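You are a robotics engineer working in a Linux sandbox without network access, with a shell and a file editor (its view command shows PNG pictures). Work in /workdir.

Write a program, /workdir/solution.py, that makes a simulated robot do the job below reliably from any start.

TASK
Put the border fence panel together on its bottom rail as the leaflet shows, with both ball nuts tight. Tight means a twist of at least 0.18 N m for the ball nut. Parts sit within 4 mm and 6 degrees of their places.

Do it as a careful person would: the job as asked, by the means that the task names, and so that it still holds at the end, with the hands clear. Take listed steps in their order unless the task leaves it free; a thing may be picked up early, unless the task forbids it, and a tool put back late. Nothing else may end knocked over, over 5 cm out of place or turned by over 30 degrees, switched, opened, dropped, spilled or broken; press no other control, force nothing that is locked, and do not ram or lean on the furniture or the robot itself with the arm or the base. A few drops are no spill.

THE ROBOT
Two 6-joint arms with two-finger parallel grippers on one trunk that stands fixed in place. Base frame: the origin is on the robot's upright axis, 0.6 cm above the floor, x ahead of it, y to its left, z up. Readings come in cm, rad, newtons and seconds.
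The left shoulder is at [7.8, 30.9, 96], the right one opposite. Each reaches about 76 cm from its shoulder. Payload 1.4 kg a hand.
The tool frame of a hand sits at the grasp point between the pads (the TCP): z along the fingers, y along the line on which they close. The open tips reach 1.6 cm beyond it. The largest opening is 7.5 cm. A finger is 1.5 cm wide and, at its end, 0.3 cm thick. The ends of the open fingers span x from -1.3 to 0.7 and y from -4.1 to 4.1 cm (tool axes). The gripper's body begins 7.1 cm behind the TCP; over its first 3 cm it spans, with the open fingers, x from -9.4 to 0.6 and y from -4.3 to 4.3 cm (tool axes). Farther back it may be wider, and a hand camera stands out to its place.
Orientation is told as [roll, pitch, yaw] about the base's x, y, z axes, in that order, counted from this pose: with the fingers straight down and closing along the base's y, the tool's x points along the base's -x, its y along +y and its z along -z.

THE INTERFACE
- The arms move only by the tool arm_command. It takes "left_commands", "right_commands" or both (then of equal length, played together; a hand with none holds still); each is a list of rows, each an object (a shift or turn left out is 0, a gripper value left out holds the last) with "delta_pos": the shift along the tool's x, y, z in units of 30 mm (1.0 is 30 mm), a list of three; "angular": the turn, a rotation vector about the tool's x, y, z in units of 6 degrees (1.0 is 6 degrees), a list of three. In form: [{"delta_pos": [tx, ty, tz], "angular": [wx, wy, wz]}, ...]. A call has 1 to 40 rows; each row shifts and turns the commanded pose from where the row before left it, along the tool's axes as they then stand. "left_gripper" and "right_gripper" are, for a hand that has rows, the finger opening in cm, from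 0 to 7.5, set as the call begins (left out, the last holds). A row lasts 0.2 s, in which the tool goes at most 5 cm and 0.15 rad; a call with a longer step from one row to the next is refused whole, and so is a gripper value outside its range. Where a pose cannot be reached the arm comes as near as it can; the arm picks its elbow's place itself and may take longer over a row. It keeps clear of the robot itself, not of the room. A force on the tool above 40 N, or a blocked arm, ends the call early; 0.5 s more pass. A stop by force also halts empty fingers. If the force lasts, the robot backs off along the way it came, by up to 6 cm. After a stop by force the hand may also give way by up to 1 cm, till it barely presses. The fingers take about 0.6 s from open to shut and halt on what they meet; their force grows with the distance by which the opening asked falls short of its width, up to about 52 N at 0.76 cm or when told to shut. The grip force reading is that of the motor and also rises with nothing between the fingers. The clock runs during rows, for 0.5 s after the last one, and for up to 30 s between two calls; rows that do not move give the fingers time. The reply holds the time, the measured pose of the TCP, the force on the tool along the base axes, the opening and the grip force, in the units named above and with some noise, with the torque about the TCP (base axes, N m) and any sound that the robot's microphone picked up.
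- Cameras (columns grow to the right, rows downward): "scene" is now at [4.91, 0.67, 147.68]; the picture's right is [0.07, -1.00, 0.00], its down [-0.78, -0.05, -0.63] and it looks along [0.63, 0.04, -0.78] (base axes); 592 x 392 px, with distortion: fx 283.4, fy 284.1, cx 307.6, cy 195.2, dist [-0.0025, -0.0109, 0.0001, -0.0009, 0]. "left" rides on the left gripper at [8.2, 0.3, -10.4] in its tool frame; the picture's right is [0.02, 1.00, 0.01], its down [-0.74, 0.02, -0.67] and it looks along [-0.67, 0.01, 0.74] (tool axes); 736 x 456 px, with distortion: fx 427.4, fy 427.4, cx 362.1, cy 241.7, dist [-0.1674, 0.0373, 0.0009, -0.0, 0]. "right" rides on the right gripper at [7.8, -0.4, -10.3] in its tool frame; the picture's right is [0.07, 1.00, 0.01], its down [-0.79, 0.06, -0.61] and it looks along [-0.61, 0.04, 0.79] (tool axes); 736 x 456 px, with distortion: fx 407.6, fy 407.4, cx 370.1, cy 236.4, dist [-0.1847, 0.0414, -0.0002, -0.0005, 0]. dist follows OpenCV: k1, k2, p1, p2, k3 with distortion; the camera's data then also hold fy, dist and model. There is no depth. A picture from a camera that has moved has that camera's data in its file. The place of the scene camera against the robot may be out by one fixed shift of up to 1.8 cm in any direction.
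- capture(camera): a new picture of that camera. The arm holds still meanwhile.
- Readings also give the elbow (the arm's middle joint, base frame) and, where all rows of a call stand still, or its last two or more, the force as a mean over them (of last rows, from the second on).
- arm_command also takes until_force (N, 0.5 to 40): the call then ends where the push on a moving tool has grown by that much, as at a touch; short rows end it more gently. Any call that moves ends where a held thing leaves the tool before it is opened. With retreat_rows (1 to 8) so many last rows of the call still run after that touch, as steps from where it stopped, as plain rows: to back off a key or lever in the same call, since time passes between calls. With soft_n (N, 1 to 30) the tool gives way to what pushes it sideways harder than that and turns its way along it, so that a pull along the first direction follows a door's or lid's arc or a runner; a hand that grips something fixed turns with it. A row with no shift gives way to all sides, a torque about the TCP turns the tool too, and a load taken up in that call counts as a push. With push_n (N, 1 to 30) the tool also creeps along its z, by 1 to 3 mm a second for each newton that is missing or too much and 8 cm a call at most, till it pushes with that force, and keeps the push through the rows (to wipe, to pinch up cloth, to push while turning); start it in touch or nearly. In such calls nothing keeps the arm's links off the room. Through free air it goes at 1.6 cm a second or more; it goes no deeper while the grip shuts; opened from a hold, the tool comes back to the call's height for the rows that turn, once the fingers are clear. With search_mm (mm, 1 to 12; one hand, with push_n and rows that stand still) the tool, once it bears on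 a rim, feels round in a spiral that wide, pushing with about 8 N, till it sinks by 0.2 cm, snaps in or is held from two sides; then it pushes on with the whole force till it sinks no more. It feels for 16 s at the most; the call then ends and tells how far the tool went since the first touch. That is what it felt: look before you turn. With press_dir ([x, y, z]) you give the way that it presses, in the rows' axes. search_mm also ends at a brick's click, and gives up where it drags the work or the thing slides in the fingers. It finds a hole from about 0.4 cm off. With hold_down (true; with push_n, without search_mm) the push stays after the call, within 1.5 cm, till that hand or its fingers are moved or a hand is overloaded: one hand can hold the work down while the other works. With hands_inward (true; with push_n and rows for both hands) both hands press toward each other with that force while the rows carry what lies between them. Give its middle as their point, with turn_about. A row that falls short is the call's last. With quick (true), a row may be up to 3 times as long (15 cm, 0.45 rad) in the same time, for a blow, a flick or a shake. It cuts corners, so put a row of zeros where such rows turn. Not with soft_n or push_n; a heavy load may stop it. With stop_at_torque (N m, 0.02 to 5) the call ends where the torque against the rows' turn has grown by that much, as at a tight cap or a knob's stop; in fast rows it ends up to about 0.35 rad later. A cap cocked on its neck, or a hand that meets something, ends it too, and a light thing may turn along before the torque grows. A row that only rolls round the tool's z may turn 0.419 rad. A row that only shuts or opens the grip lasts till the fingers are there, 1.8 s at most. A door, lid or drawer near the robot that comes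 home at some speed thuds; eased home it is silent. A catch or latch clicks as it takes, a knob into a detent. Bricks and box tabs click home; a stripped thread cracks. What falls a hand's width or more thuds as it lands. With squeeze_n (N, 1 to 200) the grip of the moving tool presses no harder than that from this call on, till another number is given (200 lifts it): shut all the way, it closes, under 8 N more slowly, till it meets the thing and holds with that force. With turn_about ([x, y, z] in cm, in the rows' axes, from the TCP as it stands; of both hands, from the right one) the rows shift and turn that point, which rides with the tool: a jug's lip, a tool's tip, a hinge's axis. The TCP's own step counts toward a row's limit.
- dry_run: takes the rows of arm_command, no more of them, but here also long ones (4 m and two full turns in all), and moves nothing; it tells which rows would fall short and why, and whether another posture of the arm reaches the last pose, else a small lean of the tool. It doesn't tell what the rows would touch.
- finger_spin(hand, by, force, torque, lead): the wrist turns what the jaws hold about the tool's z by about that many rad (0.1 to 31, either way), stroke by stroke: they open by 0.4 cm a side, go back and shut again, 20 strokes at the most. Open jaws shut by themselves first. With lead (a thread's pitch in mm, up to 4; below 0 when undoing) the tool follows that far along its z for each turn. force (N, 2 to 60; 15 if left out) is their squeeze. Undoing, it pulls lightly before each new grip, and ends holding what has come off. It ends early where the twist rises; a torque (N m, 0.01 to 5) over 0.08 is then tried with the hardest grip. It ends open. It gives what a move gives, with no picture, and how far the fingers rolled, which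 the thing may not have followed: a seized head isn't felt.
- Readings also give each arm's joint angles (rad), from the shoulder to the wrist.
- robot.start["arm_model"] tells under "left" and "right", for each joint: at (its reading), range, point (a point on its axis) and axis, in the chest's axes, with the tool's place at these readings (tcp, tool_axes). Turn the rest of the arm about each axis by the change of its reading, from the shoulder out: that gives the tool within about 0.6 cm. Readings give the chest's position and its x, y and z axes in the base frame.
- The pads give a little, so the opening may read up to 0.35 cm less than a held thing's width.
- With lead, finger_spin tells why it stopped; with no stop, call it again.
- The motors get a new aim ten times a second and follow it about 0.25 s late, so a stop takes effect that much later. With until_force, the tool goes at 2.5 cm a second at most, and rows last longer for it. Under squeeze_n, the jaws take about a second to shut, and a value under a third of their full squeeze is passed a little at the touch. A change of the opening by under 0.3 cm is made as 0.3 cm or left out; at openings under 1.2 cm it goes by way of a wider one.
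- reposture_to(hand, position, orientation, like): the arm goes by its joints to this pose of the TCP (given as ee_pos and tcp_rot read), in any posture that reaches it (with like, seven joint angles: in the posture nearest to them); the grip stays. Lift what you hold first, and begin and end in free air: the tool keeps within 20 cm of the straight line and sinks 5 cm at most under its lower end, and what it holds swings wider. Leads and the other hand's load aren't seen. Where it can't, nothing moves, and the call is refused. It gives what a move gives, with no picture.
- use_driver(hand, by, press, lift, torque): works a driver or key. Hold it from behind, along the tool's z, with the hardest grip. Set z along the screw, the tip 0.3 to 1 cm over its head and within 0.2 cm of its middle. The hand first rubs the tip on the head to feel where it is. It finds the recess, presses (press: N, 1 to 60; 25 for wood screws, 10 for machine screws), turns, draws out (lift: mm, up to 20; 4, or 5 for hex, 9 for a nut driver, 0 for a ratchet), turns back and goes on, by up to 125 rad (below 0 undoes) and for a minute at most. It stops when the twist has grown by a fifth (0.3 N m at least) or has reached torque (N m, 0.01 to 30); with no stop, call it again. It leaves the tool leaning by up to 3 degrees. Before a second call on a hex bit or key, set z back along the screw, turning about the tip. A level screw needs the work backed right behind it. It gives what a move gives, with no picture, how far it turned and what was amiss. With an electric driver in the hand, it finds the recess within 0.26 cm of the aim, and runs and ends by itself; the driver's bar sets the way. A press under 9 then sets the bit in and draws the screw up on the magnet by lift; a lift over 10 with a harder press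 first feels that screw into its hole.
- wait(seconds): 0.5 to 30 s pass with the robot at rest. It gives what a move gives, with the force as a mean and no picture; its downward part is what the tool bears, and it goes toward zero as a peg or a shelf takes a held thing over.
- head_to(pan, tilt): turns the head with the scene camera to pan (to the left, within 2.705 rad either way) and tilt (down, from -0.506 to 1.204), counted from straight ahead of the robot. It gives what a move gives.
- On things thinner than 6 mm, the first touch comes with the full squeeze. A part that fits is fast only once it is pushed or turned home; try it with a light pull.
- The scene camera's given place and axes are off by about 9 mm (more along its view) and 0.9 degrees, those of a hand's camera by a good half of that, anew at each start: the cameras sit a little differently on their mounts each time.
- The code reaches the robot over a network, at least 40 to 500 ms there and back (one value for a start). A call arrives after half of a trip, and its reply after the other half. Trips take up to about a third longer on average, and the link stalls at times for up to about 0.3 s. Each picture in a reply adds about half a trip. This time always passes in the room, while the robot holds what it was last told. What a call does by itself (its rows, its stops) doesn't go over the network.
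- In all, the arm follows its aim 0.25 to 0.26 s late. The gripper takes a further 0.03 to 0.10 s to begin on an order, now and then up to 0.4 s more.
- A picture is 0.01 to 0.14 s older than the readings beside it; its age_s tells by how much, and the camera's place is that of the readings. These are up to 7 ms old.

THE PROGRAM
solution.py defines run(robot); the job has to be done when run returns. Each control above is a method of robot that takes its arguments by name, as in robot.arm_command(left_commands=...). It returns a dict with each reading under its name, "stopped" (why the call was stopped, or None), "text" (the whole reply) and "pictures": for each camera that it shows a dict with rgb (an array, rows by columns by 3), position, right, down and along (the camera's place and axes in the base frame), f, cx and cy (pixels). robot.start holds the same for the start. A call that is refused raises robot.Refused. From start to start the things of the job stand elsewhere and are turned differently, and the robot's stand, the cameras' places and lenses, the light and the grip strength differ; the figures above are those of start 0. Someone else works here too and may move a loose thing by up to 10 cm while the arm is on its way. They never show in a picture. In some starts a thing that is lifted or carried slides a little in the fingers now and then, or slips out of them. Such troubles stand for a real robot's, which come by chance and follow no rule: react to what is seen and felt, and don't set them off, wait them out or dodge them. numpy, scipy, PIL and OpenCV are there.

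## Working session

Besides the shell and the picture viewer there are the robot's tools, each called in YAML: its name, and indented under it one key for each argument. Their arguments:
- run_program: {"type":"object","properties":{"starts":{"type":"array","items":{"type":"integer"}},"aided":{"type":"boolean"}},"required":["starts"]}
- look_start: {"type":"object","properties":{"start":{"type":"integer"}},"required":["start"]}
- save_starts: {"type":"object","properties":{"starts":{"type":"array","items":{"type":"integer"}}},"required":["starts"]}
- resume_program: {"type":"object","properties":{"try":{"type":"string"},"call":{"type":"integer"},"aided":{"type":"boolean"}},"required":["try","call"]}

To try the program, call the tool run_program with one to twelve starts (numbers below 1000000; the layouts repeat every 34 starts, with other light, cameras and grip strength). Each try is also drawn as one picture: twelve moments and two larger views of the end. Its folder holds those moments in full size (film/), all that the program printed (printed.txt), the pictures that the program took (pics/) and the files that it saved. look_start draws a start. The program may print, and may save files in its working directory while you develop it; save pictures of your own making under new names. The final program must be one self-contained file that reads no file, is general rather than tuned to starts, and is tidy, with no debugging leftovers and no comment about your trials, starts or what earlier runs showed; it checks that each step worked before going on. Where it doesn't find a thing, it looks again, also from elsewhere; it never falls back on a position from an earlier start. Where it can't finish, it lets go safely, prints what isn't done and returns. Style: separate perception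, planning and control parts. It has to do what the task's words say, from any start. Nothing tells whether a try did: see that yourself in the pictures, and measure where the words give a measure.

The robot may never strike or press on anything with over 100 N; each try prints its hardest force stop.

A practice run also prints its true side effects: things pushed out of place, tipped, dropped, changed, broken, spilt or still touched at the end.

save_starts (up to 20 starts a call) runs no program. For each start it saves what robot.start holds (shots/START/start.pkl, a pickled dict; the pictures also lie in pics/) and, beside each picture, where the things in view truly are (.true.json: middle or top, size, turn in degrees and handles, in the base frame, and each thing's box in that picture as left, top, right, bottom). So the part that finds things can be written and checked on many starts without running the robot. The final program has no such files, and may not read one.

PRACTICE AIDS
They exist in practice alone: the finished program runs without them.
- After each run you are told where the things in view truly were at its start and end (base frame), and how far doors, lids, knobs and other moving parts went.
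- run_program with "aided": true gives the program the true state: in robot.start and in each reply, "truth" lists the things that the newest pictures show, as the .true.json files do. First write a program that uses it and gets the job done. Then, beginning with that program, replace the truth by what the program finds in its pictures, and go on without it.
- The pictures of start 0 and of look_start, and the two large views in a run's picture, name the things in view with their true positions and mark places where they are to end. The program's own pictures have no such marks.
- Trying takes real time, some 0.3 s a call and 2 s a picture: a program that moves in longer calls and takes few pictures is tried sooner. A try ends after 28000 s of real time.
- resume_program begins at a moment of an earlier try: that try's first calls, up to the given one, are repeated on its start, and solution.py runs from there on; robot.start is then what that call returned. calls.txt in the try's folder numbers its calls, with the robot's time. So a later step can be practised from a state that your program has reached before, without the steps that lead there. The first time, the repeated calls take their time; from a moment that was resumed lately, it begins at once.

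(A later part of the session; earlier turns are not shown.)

```bash
cd /workdir && ls -la . dev dev/src runs shots | head -120
```

```text
.:
total 40
drwxr-xr-x  8 agent agent 4096 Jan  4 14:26 .
drwxr-xr-x 22 root  root  4096 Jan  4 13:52 ..
drwxr-xr-x  4 agent agent 4096 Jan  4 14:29 dev
drwxr-xr-x  2 agent agent 4096 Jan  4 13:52 pics
drwxr-xr-x  7 agent agent 4096 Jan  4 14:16 runs
drwxr-xr-x 27 agent agent 4096 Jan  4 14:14 shots
-rw-r--r--  1 agent agent 1993 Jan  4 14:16 solution.py
drwxr-xr-x  3 agent agent 4096 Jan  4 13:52 start0
drwxr-xr-x  3 agent agent 4096 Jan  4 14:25 tmp

dev:
total 120
drwxr-xr-x 4 agent agent  4096 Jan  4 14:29 .
drwxr-xr-x 8 agent agent  4096 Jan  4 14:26 ..
drwxr-xr-x 2 agent agent  4096 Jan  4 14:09 __pycache__
-rw-r--r-- 1 agent agent  1461 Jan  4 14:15 a1.py
-rw-r--r-- 1 agent agent   731 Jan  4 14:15 a2.py
-rw-r--r-- 1 agent agent  1663 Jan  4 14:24 a3.py
-rw-r--r-- 1 agent agent  2424 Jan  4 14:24 a4.py
-rw-r--r-- 1 agent agent  2182 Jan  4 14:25 a5.py
-rw-r--r-- 1 agent agent  1168 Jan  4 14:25 a6.py
-rw-r--r-- 1 agent agent  2612 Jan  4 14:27 a7.py
-rw-r--r-- 1 agent agent  4643 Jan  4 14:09 base.py
-rw-r--r-- 1 agent agent   377 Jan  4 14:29 build.py
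-rw-r--r-- 1 agent agent   627 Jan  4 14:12 crop.py
-rw-r--r-- 1 agent agent   664 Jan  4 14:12 sheet.py
-rw-r--r-- 1 agent agent 40159 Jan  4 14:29 sol.py
drwxr-xr-x 2 agent agent  4096 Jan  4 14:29 src
-rw-r--r-- 1 agent agent  1466 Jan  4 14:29 t1.py
-rw-r--r-- 1 agent agent  8135 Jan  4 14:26 vis0.py
-rwxr-xr-x 1 agent agent   182 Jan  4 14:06 x

dev/src:
total 52
drwxr-xr-x 2 agent agent  4096 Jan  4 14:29 .
drwxr-xr-x 4 agent agent  4096 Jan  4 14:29 ..
-rw-r--r-- 1 agent agent 14866 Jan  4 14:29 10_model.py
-rw-r--r-- 1 agent agent 13336 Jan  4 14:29 20_outline.py
-rw-r--r-- 1 agent agent 11957 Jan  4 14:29 30_belief.py

runs:
total 28
drwxr-xr-x 7 agent agent 4096 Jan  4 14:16 .
drwxr-xr-x 8 agent agent 4096 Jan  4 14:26 ..
drwxr-xr-x 3 agent agent 4096 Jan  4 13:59 002_start1
drwxr-xr-x 4 agent agent 4096 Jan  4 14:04 004_start0
drwxr-xr-x 4 agent agent 4096 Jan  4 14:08 005_start0
drwxr-xr-x 4 agent agent 4096 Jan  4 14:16 006_start0
drwxr-xr-x 4 agent agent 4096 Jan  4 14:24 008_start16

shots:
total 108
drwxr-xr-x 27 agent agent 4096 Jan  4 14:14 .
drwxr-xr-x  8 agent agent 4096 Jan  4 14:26 ..
drwxr-xr-x  3 agent agent 4096 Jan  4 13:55 0
drwxr-xr-x  3 agent agent 4096 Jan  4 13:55 1
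drwxr-xr-x  3 agent agent 4096 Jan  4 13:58 10
drwxr-xr-x  3 agent agent 4096 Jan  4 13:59 11
drwxr-xr-x  3 agent agent 4096 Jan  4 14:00 12
drwxr-xr-x  3 agent agent 4096 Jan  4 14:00 13
drwxr-xr-x  3 agent agent 4096 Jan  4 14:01 14
drwxr-xr-x  3 agent agent 4096 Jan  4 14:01 15
drwxr-xr-x  3 agent agent 4096 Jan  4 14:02 16
drwxr-xr-x  3 agent agent 4096 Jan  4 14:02 17
drwxr-xr-x  3 agent agent 4096 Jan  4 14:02 18
drwxr-xr-x  3 agent agent 4096 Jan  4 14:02 19
drwxr-xr-x  3 agent agent 4096 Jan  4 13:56 2
drwxr-xr-x  3 agent agent 4096 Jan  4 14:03 20
drwxr-xr-x  3 agent agent 4096 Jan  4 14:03 21
drwxr-xr-x  3 agent agent 4096 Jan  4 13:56 3
drwxr-xr-x  3 agent agent 4096 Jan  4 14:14 34
drwxr-xr-x  3 agent agent 4096 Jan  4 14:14 35
drwxr-xr-x  3 agent agent 4096 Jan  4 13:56 4
drwxr-xr-x  3 agent agent 4096 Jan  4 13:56 5
drwxr-xr-x  3 agent agent 4096 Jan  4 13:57 6
drwxr-xr-x  3 agent agent 4096 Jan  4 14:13 68
drwxr-xr-x  3 agent agent 4096 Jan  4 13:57 7
drwxr-xr-x  3 agent agent 4096 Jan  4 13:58 8
drwxr-xr-x  3 agent agent 4096 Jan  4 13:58 9
```

```bash
cd /workdir && cat dev/src/10_model.py
```

```text
"""Puts the border fence panel together on its bottom rail.

Model:       geometry helpers, the arms' kinematics and the shapes of the kit.
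Perception:  outlines are fitted to pictures; one Kalman filter holds every
             part's pose together with the arms' and cameras' errors.
Planning:    grasps, view points and collision-free paths.
Control:     arm motion, the skills (pick, align, insert, screw) and the job.

Lengths are in cm and angles in rad. Poses are 4 x 4 matrices; a twist is
[shift, turn] in the axes of the frame that it moves.
"""
import itertools
from dataclasses import dataclass

import cv2
import numpy as np
from scipy.spatial.transform import Rotation

# =============================================================================
# Model: geometry
# =============================================================================

X, Y, Z = 0, 1, 2
UP = np.array([0.0, 0.0, 1.0])
DEG = np.pi / 180
QUARTER = np.pi / 2


def pose(axes=None, place=(0, 0, 0)):
    result = np.eye(4)
    if axes is not None:
        result[:3, :3] = axes
    result[:3, 3] = place
    return result


def shift(x=0.0, y=0.0, z=0.0):
    return pose(place=(x, y, z))


def turn(axis, angle):
    """Rotation about a coordinate axis; the angle may be an array."""
    i, j = (axis + 1) % 3, (axis + 2) % 3
    result = np.zeros(np.shape(angle) + (4, 4))
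    result[..., axis, axis] = result[..., 3, 3] = 1
    result[..., i, i] = result[..., j, j] = np.cos(angle)
    result[..., j, i] = np.sin(angle)
    result[..., i, j] = -result[..., j, i]
    return result


def inverse(frame):
    return np.linalg.inv(frame)


def apply(frame, points):
    return np.asarray(points, float) @ frame[:3, :3].T + frame[:3, 3]


def norm(vectors):
    return np.linalg.norm(vectors, axis=-1)


def unit(vectors):
    return vectors / (norm(vectors)[..., None] + 1e-12)


def from_twist(twist):
    return pose(cv2.Rodrigues(np.asarray(twist[3:6], float))[0], twist[:3])


def to_twist(frame):
    return np.r_[frame[:3, 3], Rotation.from_matrix(frame[:3, :3]).as_rotvec()]


def adjoint(frame):
    """Carries a twist from the axes of a frame to those of its parent."""
    result = np.zeros((6, 6))
    result[:3, :3] = result[3:, 3:] = frame[:3, :3]
    result[:3, 3:] = np.cross(frame[:3, 3], frame[:3, :3].T).T
    return result


def between(first, last, share):
    return first @ from_twist(share * to_twist(inverse(first) @ last))


def heading(frame):
    return np.arctan2(frame[1, 0], frame[0, 0])


def lean(frame):
    return np.arccos(np.clip(frame[2, 2], -1, 1))


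def wrap(angle, period=2 * np.pi):
    return (angle + period / 2) % period - period / 2


# =============================================================================
# Model: arm kinematics, from the arm's foot at shoulder height
# =============================================================================

SIDES = {"left": 1, "right": -1}
JOINT_AXES = (Z, Y, Y, Y, Z, X)
LINK_STEPS = np.array([(0, 0, 0), (2, 0, 0), (0, 0, 26.4), (24.5, 0, 6), (7.4, 0, 0), (0, 0, 0)])
FLANGE = pose([[0, 0, 1], [0, 1, 0], [-1, 0, 0]], (16.63, 0, -4.4))
JOINT_LOW = np.array([-2.2, -1.536, -1.536, -1.536, -1.45, -2.059])
JOINT_HIGH = np.array([2.2, 2.059, 1.483, 1.536, 1.45, 2.059])
FINGERS_DOWN = np.diag([-1.0, 1.0, -1.0, 1.0])
LINK_MASSES = np.array([0, 1.5, 1.0, 0.45, 0.4, 0.7])
LINK_CENTRES = np.array([(0, 0, 0), (0, 0, 13), (12, 0, 5), (5, 0, 2), (2, 0, 0), (8, 0, -1)], float)


def tool_axes(yaw, tilt):
    """Fingers down, then leaning by tilt toward the compass direction yaw."""
    return turn(Z, yaw) @ turn(Y, -np.asarray(tilt)) @ FINGERS_DOWN


def link_frames(joints):
    """The six links and the tool, for one or many sets of joint angles."""
    frames = []
    for k, axis in enumerate(JOINT_AXES):
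        step = turn(axis, joints[..., k])
        step[..., :3, 3] = LINK_STEPS[k]
        frames.append(frames[-1] @ step if frames else step)
    return np.stack(frames + [frames[-1] @ FLANGE], axis=-3)


def forward(joints):
    return link_frames(joints)[..., 6, :, :]


def solve_joints(tool):
    """Elbow-up joint angles for one or many tool poses; NaN if out of reach."""
    upper, fore = LINK_STEPS[2, 2], norm(LINK_STEPS[3])
    wrist = tool @ inverse(FLANGE)
    yaw = np.arctan2(wrist[..., 1, 3], wrist[..., 0, 3])
    wrist = turn(Z, -yaw) @ wrist
    side = np.arcsin(np.clip(wrist[..., 1, 0], -1, 1))
    pitch = np.arctan2(-wrist[..., 2, 0], wrist[..., 0, 0])
    out = wrist[..., 0, 3] - LINK_STEPS[1, 0] - LINK_STEPS[4, 0] * np.cos(pitch)
    rise = wrist[..., 2, 3] + LINK_STEPS[4, 0] * np.sin(pitch)
    span = np.hypot(out, rise)
    with np.errstate(invalid="ignore"):
        at_shoulder = np.arccos((upper ** 2 + span ** 2 - fore ** 2) / (2 * upper * span))
        at_elbow = np.arccos((upper ** 2 + fore ** 2 - span ** 2) / (2 * upper * fore))
    shoulder = QUARTER - np.arctan2(rise, out) - at_shoulder
    elbow = QUARTER + np.arctan2(LINK_STEPS[3, 2], LINK_STEPS[3, 0]) - at_elbow
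    rest = turn(Z, -side) @ turn(Y, -pitch) @ wrist
    roll = np.arctan2(rest[..., 2, 1], rest[..., 1, 1])
    return np.stack([yaw, shoulder, elbow, pitch - shoulder - elbow, side, roll], axis=-1)


def joint_room(joints):
    """Distance to the nearest joint limit or to the stretched elbow."""
    room = np.minimum(joints - JOINT_LOW, JOINT_HIGH - joints).min(axis=-1)
    return np.nan_to_num(np.minimum(room, (joints[..., 2] + 1.2) / 3), nan=-1.0)


def joint_twists(frames, seen_from):
    """Columns: the twist of a frame for a unit turn of each joint."""
    local = inverse(seen_from) @ frames[:6]
    axes = local[range(6), :3, JOINT_AXES]
    return np.vstack([np.cross(local[:, :3, 3], axes).T, axes.T])


def gravity_torques(joints):
    frames = link_frames(joints)[..., :6, :, :]
    origins = frames[..., :3, 3]
    centres = np.einsum("...kij,kj->...ki", frames[..., :3, :3], LINK_CENTRES) + origins
    torques = []
    for k, axis in enumerate(JOINT_AXES):
        lever = np.einsum("k,...ki->...i", LINK_MASSES[k:], centres[..., k:, :] - origins[..., k:k + 1, :])
        along = frames[..., k, :3, axis]
        torques.append(0.0981 * (along[..., 1] * lever[..., 0] - along[..., 0] * lever[..., 1]))
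    return np.stack(torques, axis=-1)


# =============================================================================
# Model: shapes
# =============================================================================

SLAB_NORMALS = unit(np.array([v for v in itertools.product((1, 0, -1), repeat=3) if v > (0, 0, 0)], float))


def ring(z, half_x, half_y=None, sides=4, x=0.0, y=0.0, bevel=0.0):
    """A level, anticlockwise outline: a rectangle, a bevelled square or a circle."""
    if bevel:
        cut = 1 - bevel / half_x
        corners = np.array([(1, -cut), (1, cut), (cut, 1), (-cut, 1), (-1, cut), (-1, -cut), (-cut, -1), (cut, -1)])
    elif sides == 4:
        corners = np.array([(1, -1), (1, 1), (-1, 1), (-1, -1)])
    else:
        angles = np.arange(sides) * 2 * np.pi / sides
        corners = np.c_[np.cos(angles), np.sin(angles)]
    return np.c_[corners * (half_x, half_y or half_x) + (x, y), np.full(len(corners), z)]


class Shape:
    """A union of roughly convex solids, with the edges that a camera can see."""

    def __init__(self):
        self.solids = []
        self.ends = np.zeros((0, 2, 3))
        self.normals = np.zeros((0, 2, 3))
        self.owner = np.zeros(0, int)
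        self.is_rim = np.zeros(0, bool)

    def _add_edges(self, starts, stops, first, second, is_rim=False):
        count = starts.size // 3
        self.ends = np.r_[self.ends, np.stack([starts, stops], -2).reshape(-1, 2, 3)]
        self.normals = np.r_[self.normals, np.stack([first, second], -2).reshape(-1, 2, 3)]
        self.owner = np.r_[self.owner, np.full(count, len(self.solids) - 1)]
        self.is_rim = np.r_[self.is_rim, np.full(count, is_rim)]

    def skin(self, rings, foot=True, head=True, outline=True):
        """Adds the solid through the rings; foot and head tell if its end edges show."""
        rings = np.array(rings)
        self.solids.append(rings.reshape(-1, 3))
        if outline:
            following = np.roll(rings, -1, axis=1)
            walls = unit(np.cross(following[1:] - rings[:-1], rings[1:] - following[:-1]))
            cap = np.tile(UP, (1, rings.shape[1], 1))
            faces = np.r_[-cap, walls, cap]
            levels = slice(0 if foot else 1, None if head else -1)
            self._add_edges(rings[levels], following[levels], faces[:-1][levels], faces[1:][levels])
            self._add_edges(rings[:-1], rings[1:], walls, np.roll(walls, 1, axis=1))
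        return self

    def solid(self, levels, foot=True, head=True, outline=True, **section):
        return self.skin([ring(*level, **section) for level in levels], foot, head, outline)

    def hole(self, z, half, facing=1, **section):
        """Adds the rim of a hole in the solid added last."""
        rim = ring(z, half, **section)
        following = np.roll(rim, -1, axis=0)
        outward = unit(rim + following - 2 * rim.mean(axis=0))
        self._add_edges(rim, following, np.tile(facing * UP, (len(rim), 1)), outward, True)
        return self

    def finish(self):
        reach = [points @ SLAB_NORMALS.T for points in self.solids]
        self.slabs = np.array([(r.min(axis=0), r.max(axis=0)) for r in reach])
        self.boxes = np.array([(points.min(axis=0), points.max(axis=0)) for points in self.solids])
        self.centre = (self.boxes[:, 0].min(axis=0) + self.boxes[:, 1].max(axis=0)) / 2
        return self


RAIL_TOP, HOLE_FLOOR = 3.6, 0.8
PICKET_PLACES, POST_PLACES = (-8.4, -2.8, 2.8, 8.4), (-14.0, 14.0)
SHOE_HEIGHT = 1.7
PLAIN_LENGTH, TWISTED_LENGTH = 19.5, 21.5
POST_SHOULDER, POST_LENGTH = 16.0, 18.0
TOP_RAIL_THICKNESS = 0.8
BALL_HEIGHT, BALL_RADIUS = 2.67, 1.6
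SOCKET_DEPTH = 1.6
BOARD_THICKNESS = 0.9


def bottom_rail_shape():
    shape = Shape().solid([(HOLE_FLOOR, 16, 1.6), (RAIL_TOP, 16, 1.6)], foot=False)
    for x in PICKET_PLACES:
        shape.hole(RAIL_TOP, 0.65, x=x)
    for x in POST_PLACES:
        shape.hole(RAIL_TOP, 1.05, x=x)
    for x in POST_PLACES:
        shape.solid([(0, 2, 6.5), (HOLE_FLOOR, 2, 6.5)], x=x)
    return shape.finish()


def top_rail_shape():
    shape = Shape().solid([(0, 15.5, 1.25), (TOP_RAIL_THICKNESS, 15.5, 1.25)])
    for z, facing in ((TOP_RAIL_THICKNESS, 1), (0, -1)):
        for x in PICKET_PLACES:
            shape.hole(z, 0.72, facing, x=x)
        for x in POST_PLACES:
            shape.hole(z, 0.5, facing, x=x, sides=16)
    return shape.finish()


def shoe_shape():
    shape = Shape().solid([(0, 1.4), (0.8, 1.4), (SHOE_HEIGHT, 0.9)], bevel=0.15)
    return shape.hole(SHOE_HEIGHT, 0.65).finish()


def picket_shape(length, twist=None):
    foot, head = [(0, 0.4), (0.3, 0.6)], [(length - 0.3, 0.6), (length, 0.4)]
    if twist is None:
        return Shape().solid(foot + head).finish()
    low, high = twist
    shape = Shape().solid(foot + [(low, 0.6)], head=False).solid([(high, 0.6)] + head, foot=False)
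    return shape.solid([(low, 0.82), (high, 0.82)], outline=False, sides=8).finish()


def post_shape():
    shape = Shape().solid([(0, 1.0), (POST_SHOULDER, 1.0)])
    stud = [(POST_SHOULDER, 0.38), (POST_LENGTH - 0.1, 0.38), (POST_LENGTH, 0.3)]
    return shape.solid(stud, foot=False, sides=16).finish()


def nut_shape():
    angles = np.linspace(-0.9, 1.5, 16)
    ball = zip(BALL_HEIGHT + BALL_RADIUS * np.sin(angles), BALL_RADIUS * np.cos(angles))
    shape = Shape().solid([(0, 1.1), (1.35, 1.1)], sides=28).hole(0, 0.4, -1, sides=12)
    return shape.solid(ball, sides=28).finish()


def finial_shape():
    collar = [(2.45, 0.42), (2.8, 0.8), (3.05, 0.45)]
    bud = [(3.1, 0.45), (3.5, 0.94), (3.8, 1.07), (4.2, 1.1), (4.6, 0.95), (5.2, 0.7), (6.0, 0.22)]
    return Shape().solid([(0, 1.0), (2.0, 1.0)]).solid(collar, sides=16).solid(bud, sides=24).finish()


def block_shape(half_length):
    return Shape().solid([(0, half_length, 2.0), (2.6, half_length, 2.0)]).finish()


@dataclass(frozen=True, eq=False)
class Kind:
    """A sort of part: its outline, its width in the grip and its turning symmetry."""
    name: str
    shape: Shape
    width: float
    period: float = QUARTER


BOTTOM_RAIL = Kind("bottom rail", bottom_rail_shape(), 3.2, np.pi)
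SHOE = Kind("picket shoe", shoe_shape(), 2.8)
PLAIN = Kind("plain picket", picket_shape(PLAIN_LENGTH), 1.2)
TWISTED = Kind("twisted picket", picket_shape(TWISTED_LENGTH, (6.0, 15.0)), 1.2)
POST = Kind("end post", post_shape(), 2.0)
TOP_RAIL = Kind("punched top rail", top_rail_shape(), 2.5, np.pi)
NUT = Kind("ball nut", nut_shape(), 2 * BALL_RADIUS, 15 * DEG)
FINIAL = Kind("bud finial", finial_shape(), 2.0)
BARS = (PLAIN, TWISTED, POST)

# Sections of a finger: z, back x, front x, inner and outer y from the opening.
FINGER_SECTIONS = np.array([
    (-7.0, -9.4, 0.8, 0.1, 2.0), (-4.3, -9.4, 0.8, 0.1, 2.0), (-3.2, -5.85, 0.70, 0.40, 1.49),
    (-2.0, -3.95, 0.67, 0.20, 1.0), (-0.9, -2.65, 0.65, 0.06, 0.65), (0.3, -1.55, 0.63, 0.0, 0.495),
    (1.48, -0.5, 0.6, 0.0, 0.29), (1.63, -0.35, 0.5, 0.04, 0.27)])
FULL_OPENING = 7.5


def hand_shape(opening):
    """The fingers, whose ends have an outline, and the body behind them."""
    shape = Shape()
    for side in (1, -1):
        rings = [ring(z, (front - back) / 2, (outer - inner) / 2, x=(front + back) / 2,
                      y=side * (opening + inner + outer) / 2) for z, back, front, inner, outer in FINGER_SECTIONS]
        shape.skin(rings[4:], foot=False).skin(rings[2:5], foot=False, head=False).skin(rings[:3], outline=False)
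    return shape.solid([(-9, 5.1, 4.4), (-5.7, 5.1, 4.4)], outline=False, x=-4.3).finish()


def hand_spheres(opening, camera):
    """Rows of x, y, z and radius that cover the gripper and its camera, in tool axes."""
    spheres = []
    for z in (1.4, 0.7, 0.0, -0.9, -1.9, -3.0, -4.8):
        back, front, inner, outer = (np.interp(z, FINGER_SECTIONS[:, 0], c) for c in FINGER_SECTIONS[:, 1:].T)
        radius = outer / 2
        for x in np.linspace(back + radius, front - radius, max(2, round((front - back) / (0.6 + radius)))):
            spheres += [(x, side * (opening / 2 + radius), z, radius) for side in (1, -1)]
    spheres += [(x, y, -7.6, 1.7) for x in np.linspace(-8, -0.8, 4) for y in (-2.9, 0, 2.9)]
    spheres += [(-4.4, 0, z, 3.2) for z in (-11, -14.5, -18)]
    housing = camera[:3, 3] - 2.0 * camera[:3, 2]
    spheres += [(*point, 0.8) for point in np.linspace((-1, 0, -12.5), housing, 8)[:-1]]
    return np.array(spheres + [(*housing, 1.9)])


# Link number, then x, y, z and radius in that link's axes.
LINK_SPHERES = np.array(
    [(1, 0, 0, z, 4.2) for z in (7, 14, 21, 27)] + [(2, x, 0, 6, 3.8) for x in (2, 8, 13.5, 19, 24.5)]
    + [(3, 3.5, 0, 3, 3.0), (3, 7.4, 0, 5.2, 3.5), (3, 7.4, 0, 7.5, 3.5)])
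```

```bash
cd /workdir && cat dev/src/20_outline.py
```

```text
# =============================================================================
# Perception: fitting an outline to a picture
# =============================================================================

EDGE_NOISE = 0.6
OUTLINE_BIAS = 0.25
EDGE_DIRECTIONS = 12


class Picture:
    """A camera picture with its lens distortion taken out."""
    _maps = {}

    def __init__(self, shot):
        rows, columns = shot["rgb"].shape[:2]
        border = np.array((70, 30) if abs(shot["dist"][0]) > 0.05 else (0, 0))
        self.focal = shot["f"]
        self.centre = border + (shot["cx"], shot["cy"])
        key = (shot["f"], shot["cx"], shot["cy"])
        if key not in self._maps:
            lens = np.array([[shot["f"], 0, shot["cx"]], [0, shot["fy"], shot["cy"]], [0, 0, 1]])
            ideal = np.array([[self.focal, 0, self.centre[0]], [0, self.focal, self.centre[1]], [0, 0, 1]])
            size = (int(columns + 2 * border[0]), int(rows + 2 * border[1]))
            u, v = cv2.initUndistortRectifyMap(lens, np.array(shot["dist"], float), None, ideal, size, cv2.CV_32FC1)
            self._maps[key] = u, v, (u > 3) & (u < columns - 4) & (v > 3) & (v < rows - 4)
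        u, v, self.valid = self._maps[key]
        self.rgb = cv2.remap(np.asarray(shot["rgb"], np.float32), u, v, cv2.INTER_CUBIC,
                             borderMode=cv2.BORDER_REPLICATE).clip(0, 255)

    def project(self, points):
        return self.focal * points[..., :2] / np.maximum(points[..., 2:], 0.5) + self.centre

    def ray(self, pixels):
        plane = (np.asarray(pixels, float) - self.centre) / self.focal
        return unit(np.concatenate([plane, np.ones_like(plane[..., :1])], axis=-1))

    def shows(self, points):
        column, row = np.round(self.project(points)).astype(int).T
        rows, columns = self.valid.shape
        return (points[:, 2] > 2) & self.valid[row.clip(0, rows - 1), column.clip(0, columns - 1)]

    def sample(self, pixels, image=None):
        return cv2.remap(self.rgb if image is None else image, pixels.astype(np.float32), None,
                         cv2.INTER_LINEAR, borderMode=cv2.BORDER_REPLICATE)

    def edge_maps(self, low, high):
        """For a window, how clearly an edge of each direction runs through each pixel."""
        patch = cv2.GaussianBlur(self.rgb[low[1]:high[1], low[0]:high[0]], (0, 0), 1.1)
        dx, dy = cv2.Sobel(patch, -1, 1, 0) / 8, cv2.Sobel(patch, -1, 0, 1) / 8
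        xx, yy, xy = (dx * dx).mean(axis=2), (dy * dy).mean(axis=2), (dx * dy).mean(axis=2)
        strength = np.sqrt(xx + yy)
        ridge = strength / (cv2.dilate(strength, np.ones((3, 3))) + 1e-3)
        strength = ridge ** 2 * np.maximum(strength - 0.5, 0) / (strength + 1.5)
        doubled = np.arctan2(2 * xy, xx - yy)
        angles = np.arange(EDGE_DIRECTIONS, dtype=np.float32) * np.float32(2 * np.pi / EDGE_DIRECTIONS)
        return strength * np.maximum(np.cos(doubled - angles[:, None, None]), 0) ** 2

    def find_edges(self, pixels, normals, reach):
        """Distance along each normal to the likeliest edge, and whether there is one."""
        steps = np.arange(-reach - 1.5, reach + 1.6, 0.5)
        line = pixels[:, None] + normals[:, None] * steps[:, None]
        tangents = normals[:, None, ::-1] * (-1, 1)
        profile = sum(self.sample(line + offset * tangents) for offset in (-1.5, -0.5, 0.5, 1.5)) / 4
        light = (profile / 100) ** 2.2
        slope = light[:, 4:] + light[:, 3:-1] - light[:, 1:-3] - light[:, :-4]
        size = norm(slope)
        contrast = norm(profile[:, 5:-1] - profile[:, 1:-5]) / np.sqrt(3)
        peak = (size[:, 1:-1] >= size[:, 2:]) & (size[:, 1:-1] > size[:, :-2]) & (contrast > 2.5)
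        steps = steps[3:-3]
        darker_inside = np.where(slope[:, 1:-1].sum(axis=2) > 0, 1, 0.7)
        merit = peak * darker_inside * contrast / (contrast + 12) * np.exp(-0.5 * (steps / reach) ** 2)
        best, each = merit.argmax(axis=1), np.arange(len(pixels))
        before, at, after = (size[each, best + k] for k in range(3))
        distance = steps[best] + 0.25 * (before - after) / np.minimum(before - 2 * at + after, -1e-9)
        found = peak[each, best]
        return np.where(found, distance, 0), found * np.clip((contrast[each, best] - 2) / 4, 0, 1)


def slab_crossings(origin, points, slabs, margin=0.0):
    """Where the rays from origin to the points enter and leave each solid; 1 is at the point."""
    speed = ((points - origin) @ SLAB_NORMALS.T)[:, None]
    speed = np.where(np.abs(speed) < 1e-9, 1e-9, speed)
    start = SLAB_NORMALS @ origin
    one, other = (slabs[:, 0] - margin - start) / speed, (slabs[:, 1] + margin - start) / speed
    return np.minimum(one, other).max(axis=2), np.maximum(one, other).min(axis=2)


class Screen:
    """What may stand between a camera and the thing it looks at, in the camera's axes."""

    def __init__(self, solids=(), spheres=None):
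        self.solids = [(inverse(frame), slabs, margin) for frame, slabs, margin in solids]
        self.spheres = np.zeros((0, 4)) if spheres is None else spheres

    def hides(self, points):
        hidden = np.zeros(len(points), bool)
        for to_local, slabs, margin in self.solids:
            enter, leave = slab_crossings(to_local[:3, 3], apply(to_local, points), slabs, margin)
            hidden |= ((enter < leave) & (enter < 1) & (leave > 0)).any(axis=1)
        centres, radii = self.spheres[:, :3], self.spheres[:, 3]
        along = np.clip(points @ centres.T / (norm(points) ** 2)[:, None], 0, 1)
        return hidden | (norm(along[..., None] * points[:, None] - centres) < radii).any(axis=1)


@dataclass
class Fit:
    """A fitted outline: evidence on [twist, log size] in information form, and its quality."""
    change: np.ndarray
    information: np.ndarray
    pull: np.ndarray
    support: float
    surprise: float
    count: int

    @property
    def merit(self):
        return self.support - 0.004 * self.surprise


class OutlineFitter:
    """Finds a shape in a picture near a predicted pose, within that pose's covariance."""

    def __init__(self, picture, shape, frame, size, covariance, screen):
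        self.picture, self.shape, self.frame, self.size, self.screen = picture, shape, frame, size, screen
        spread, axes = np.linalg.eigh(covariance)
        self.root = axes * np.sqrt(np.maximum(spread, 1e-14))
        self.spacing = 4.0

    def placed(self, change):
        return self.frame @ from_twist(change), self.size * np.exp(change[6])

    def outline(self, change):
        """Visible outline points in the shape's own axes, and their picture normals."""
        shape, (frame, size) = self.shape, self.placed(change)
        eye = inverse(frame)[:3, 3] / size
        facing = np.einsum("eij,ej->ei", shape.normals, unit(eye - shape.ends[:, 0]))
        edges = np.flatnonzero(np.where(shape.is_rim, facing[:, 0] > 0.25, facing.prod(axis=1) < 0))
        ends = self.picture.project(apply(frame, shape.ends[edges] * size))
        lengths = np.minimum(norm(ends[:, 1] - ends[:, 0]), 900) * np.where(shape.is_rim[edges], 1.5, 1) + 1e-6
        self.spacing = np.clip(lengths.sum() / 90, 1.2, 4.0)
        marks = np.r_[0, np.cumsum(lengths)]
        stations = np.arange(self.spacing / 2, marks[-1], self.spacing)
        index = np.searchsorted(marks, stations) - 1
        edges, length = edges[index], lengths[index]
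        share = 0.5 + ((stations - marks[index]) / length - 0.5) * np.where(length > 6, 1 - 3 / length, 1)
        start, run = shape.ends[edges, 0], shape.ends[edges, 1] - shape.ends[edges, 0]
        points = start + share[:, None] * run
        rim = shape.is_rim[edges]
        outward = np.where(rim[:, None], shape.normals[edges, 1], shape.normals[edges].sum(axis=1))
        plane = unit(np.cross(run, start - eye))
        plane *= np.sign((plane * outward).sum(axis=1))[:, None]
        beside = points + plane * (1.5 * norm(points - eye) / self.picture.focal)[:, None]
        enter, leave = slab_crossings(eye, beside, shape.slabs)
        crossed = (enter < leave) & (np.arange(len(shape.slabs)) != shape.owner[edges, None])
        keep = ~(crossed & ((enter < 1) | ~rim[:, None])).any(axis=1)
        seen = apply(frame, points * size)
        keep &= self.picture.shows(seen)
        keep[keep] = ~self.screen.hides(seen[keep])
        return points[keep], unit((plane[keep] @ frame[:3, :3].T)[:, :2])

    def flow(self, change, points):
        """Pixels of the points, and how they move with the whitened unknowns."""
        frame, size = self.placed(change)
        points = points * size
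        seen = apply(frame, points)
        lens = np.zeros((len(points), 2, 3))
        lens[:, 0, 0] = lens[:, 1, 1] = 1
        lens[:, :, 2] = -seen[:, :2] / seen[:, 2:]
        slide = (lens * (self.picture.focal / seen[:, 2, None, None])) @ frame[:3, :3]
        rates = np.concatenate([slide, np.cross(points[:, None], slide), slide @ points[..., None]], axis=2)
        return self.picture.project(seen), rates @ self.root

    def coarse_guesses(self, points, normals):
        """Random search over the covariance, on edge maps that get sharper each round."""
        some = np.unique(np.linspace(0, len(points) - 1, 90).astype(int))
        normals = normals[some]
        pixels, rates = self.flow(np.zeros(7), points[some])
        _, spread, ways = np.linalg.svd(np.einsum("ni,nik->nk", normals, rates), full_matrices=False)
        spread /= np.sqrt(len(some))
        if spread[0] < 0.8:
            return [np.zeros(7)]
        margin = 4 * norm(rates).max() + 8
        limit = np.array(self.picture.valid.shape[::-1])
        low = np.clip(pixels.min(axis=0) - margin, 0, limit - 8).astype(int)
        high = np.clip(pixels.max(axis=0) + margin, low + 8, limit).astype(int)
        maps = np.pad(self.picture.edge_maps(low, high), ((0, 0), (1, 1), (1, 1)))
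        direction = np.round(np.arctan2(normals[:, 1], normals[:, 0]) / np.pi * EDGE_DIRECTIONS).astype(int)
        flat_rates = rates.reshape(-1, 7).T.astype(np.float32)

        def cells(blur):
            return np.prod(np.maximum(1, 3.5 * spread / (blur + 0.7)))

        blur = next((b for b in (0, 1, 2, 3, 4, 6) if cells(b) < 5000), 8)
        random = np.random.default_rng(0)
        guesses = random.normal(0, 1.3, (int(np.clip(4 * cells(blur), 200, 30000)), 7)) * (spread > 0.3 * blur + 0.2)
        while True:
            wide = np.array([cv2.dilate(m, np.ones((2 * blur + 1,) * 2)) for m in maps])
            moved = ((guesses @ ways).astype(np.float32) @ flat_rates).reshape(len(guesses), -1, 2)
            spots = (moved + (pixels - low + 1.5).astype(np.float32)).astype(np.int32)
            merit = wide[direction % EDGE_DIRECTIONS, spots[..., 1].clip(0, wide.shape[1] - 1),
                         spots[..., 0].clip(0, wide.shape[2] - 1)].mean(axis=1) - 0.003 * norm(guesses) ** 2
            guesses = guesses[np.argsort(-merit)[:100]]
            if blur == 0:
                break
            stir = np.minimum(0.5 * (blur + 0.5) / (spread + 1e-9), 0.7) * (spread > 0.2)
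            guesses = np.r_[guesses, np.repeat(guesses, 25, axis=0) + random.normal(0, 1, (2500, 7)) * stir]
            blur //= 2
        distinct = []
        for guess in guesses:
            if all(norm((guess - other) * spread) > 2.5 for other in distinct):
                distinct.append(guess)
        return [guess @ ways for guess in distinct[:3]]

    def refine(self, whitened):
        """Robust Gauss-Newton steps on the distances between outline and picture edges."""
        unknowns = np.r_[whitened, 0]
        for step, reach in enumerate((4, 3, 2.5, 2, 2)):
            change = self.root @ unknowns[:7]
            if step in (0, 2):
                points, normals = self.outline(change)
                if len(points) < 12:
                    return None
            pixels, rates = self.flow(change, points)
            rates = np.c_[np.einsum("ni,nik->nk", normals, rates), np.full(len(points), OUTLINE_BIAS)]
            distance, trust = self.picture.find_edges(pixels, normals, reach)
            target = distance + rates @ unknowns
            for _ in range(4):
                miss = target - rates @ unknowns
                weight = trust / (1 + (miss / (0.4 * reach)) ** 2) ** 2 * self.spacing / (4 * EDGE_NOISE ** 2)
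                information, pull = (rates.T * weight) @ rates, (rates.T * weight) @ target
                unknowns = np.linalg.solve(information + np.eye(8), pull)
        support = np.mean(trust * np.exp(-0.5 * ((target - rates @ unknowns) / 0.7) ** 4))
        via_bias = information[:7, 7] / (information[7, 7] + 1)
        information, pull = information[:7, :7] - np.outer(via_bias, information[7, :7]), pull[:7] - via_bias * pull[7]
        unroot = np.linalg.inv(self.root)
        return Fit(self.root @ unknowns[:7], unroot.T @ information @ unroot, unroot.T @ pull,
                   support, unknowns @ unknowns, len(points))

    def fit(self):
        """The best fit, or None where too little of the shape is in view."""
        points, normals = self.outline(np.zeros(7))
        if len(points) < 20:
            return None
        fits = [self.refine(guess) for guess in self.coarse_guesses(points, normals)]
        return max(filter(None, fits), key=lambda fit: fit.merit, default=None)
```

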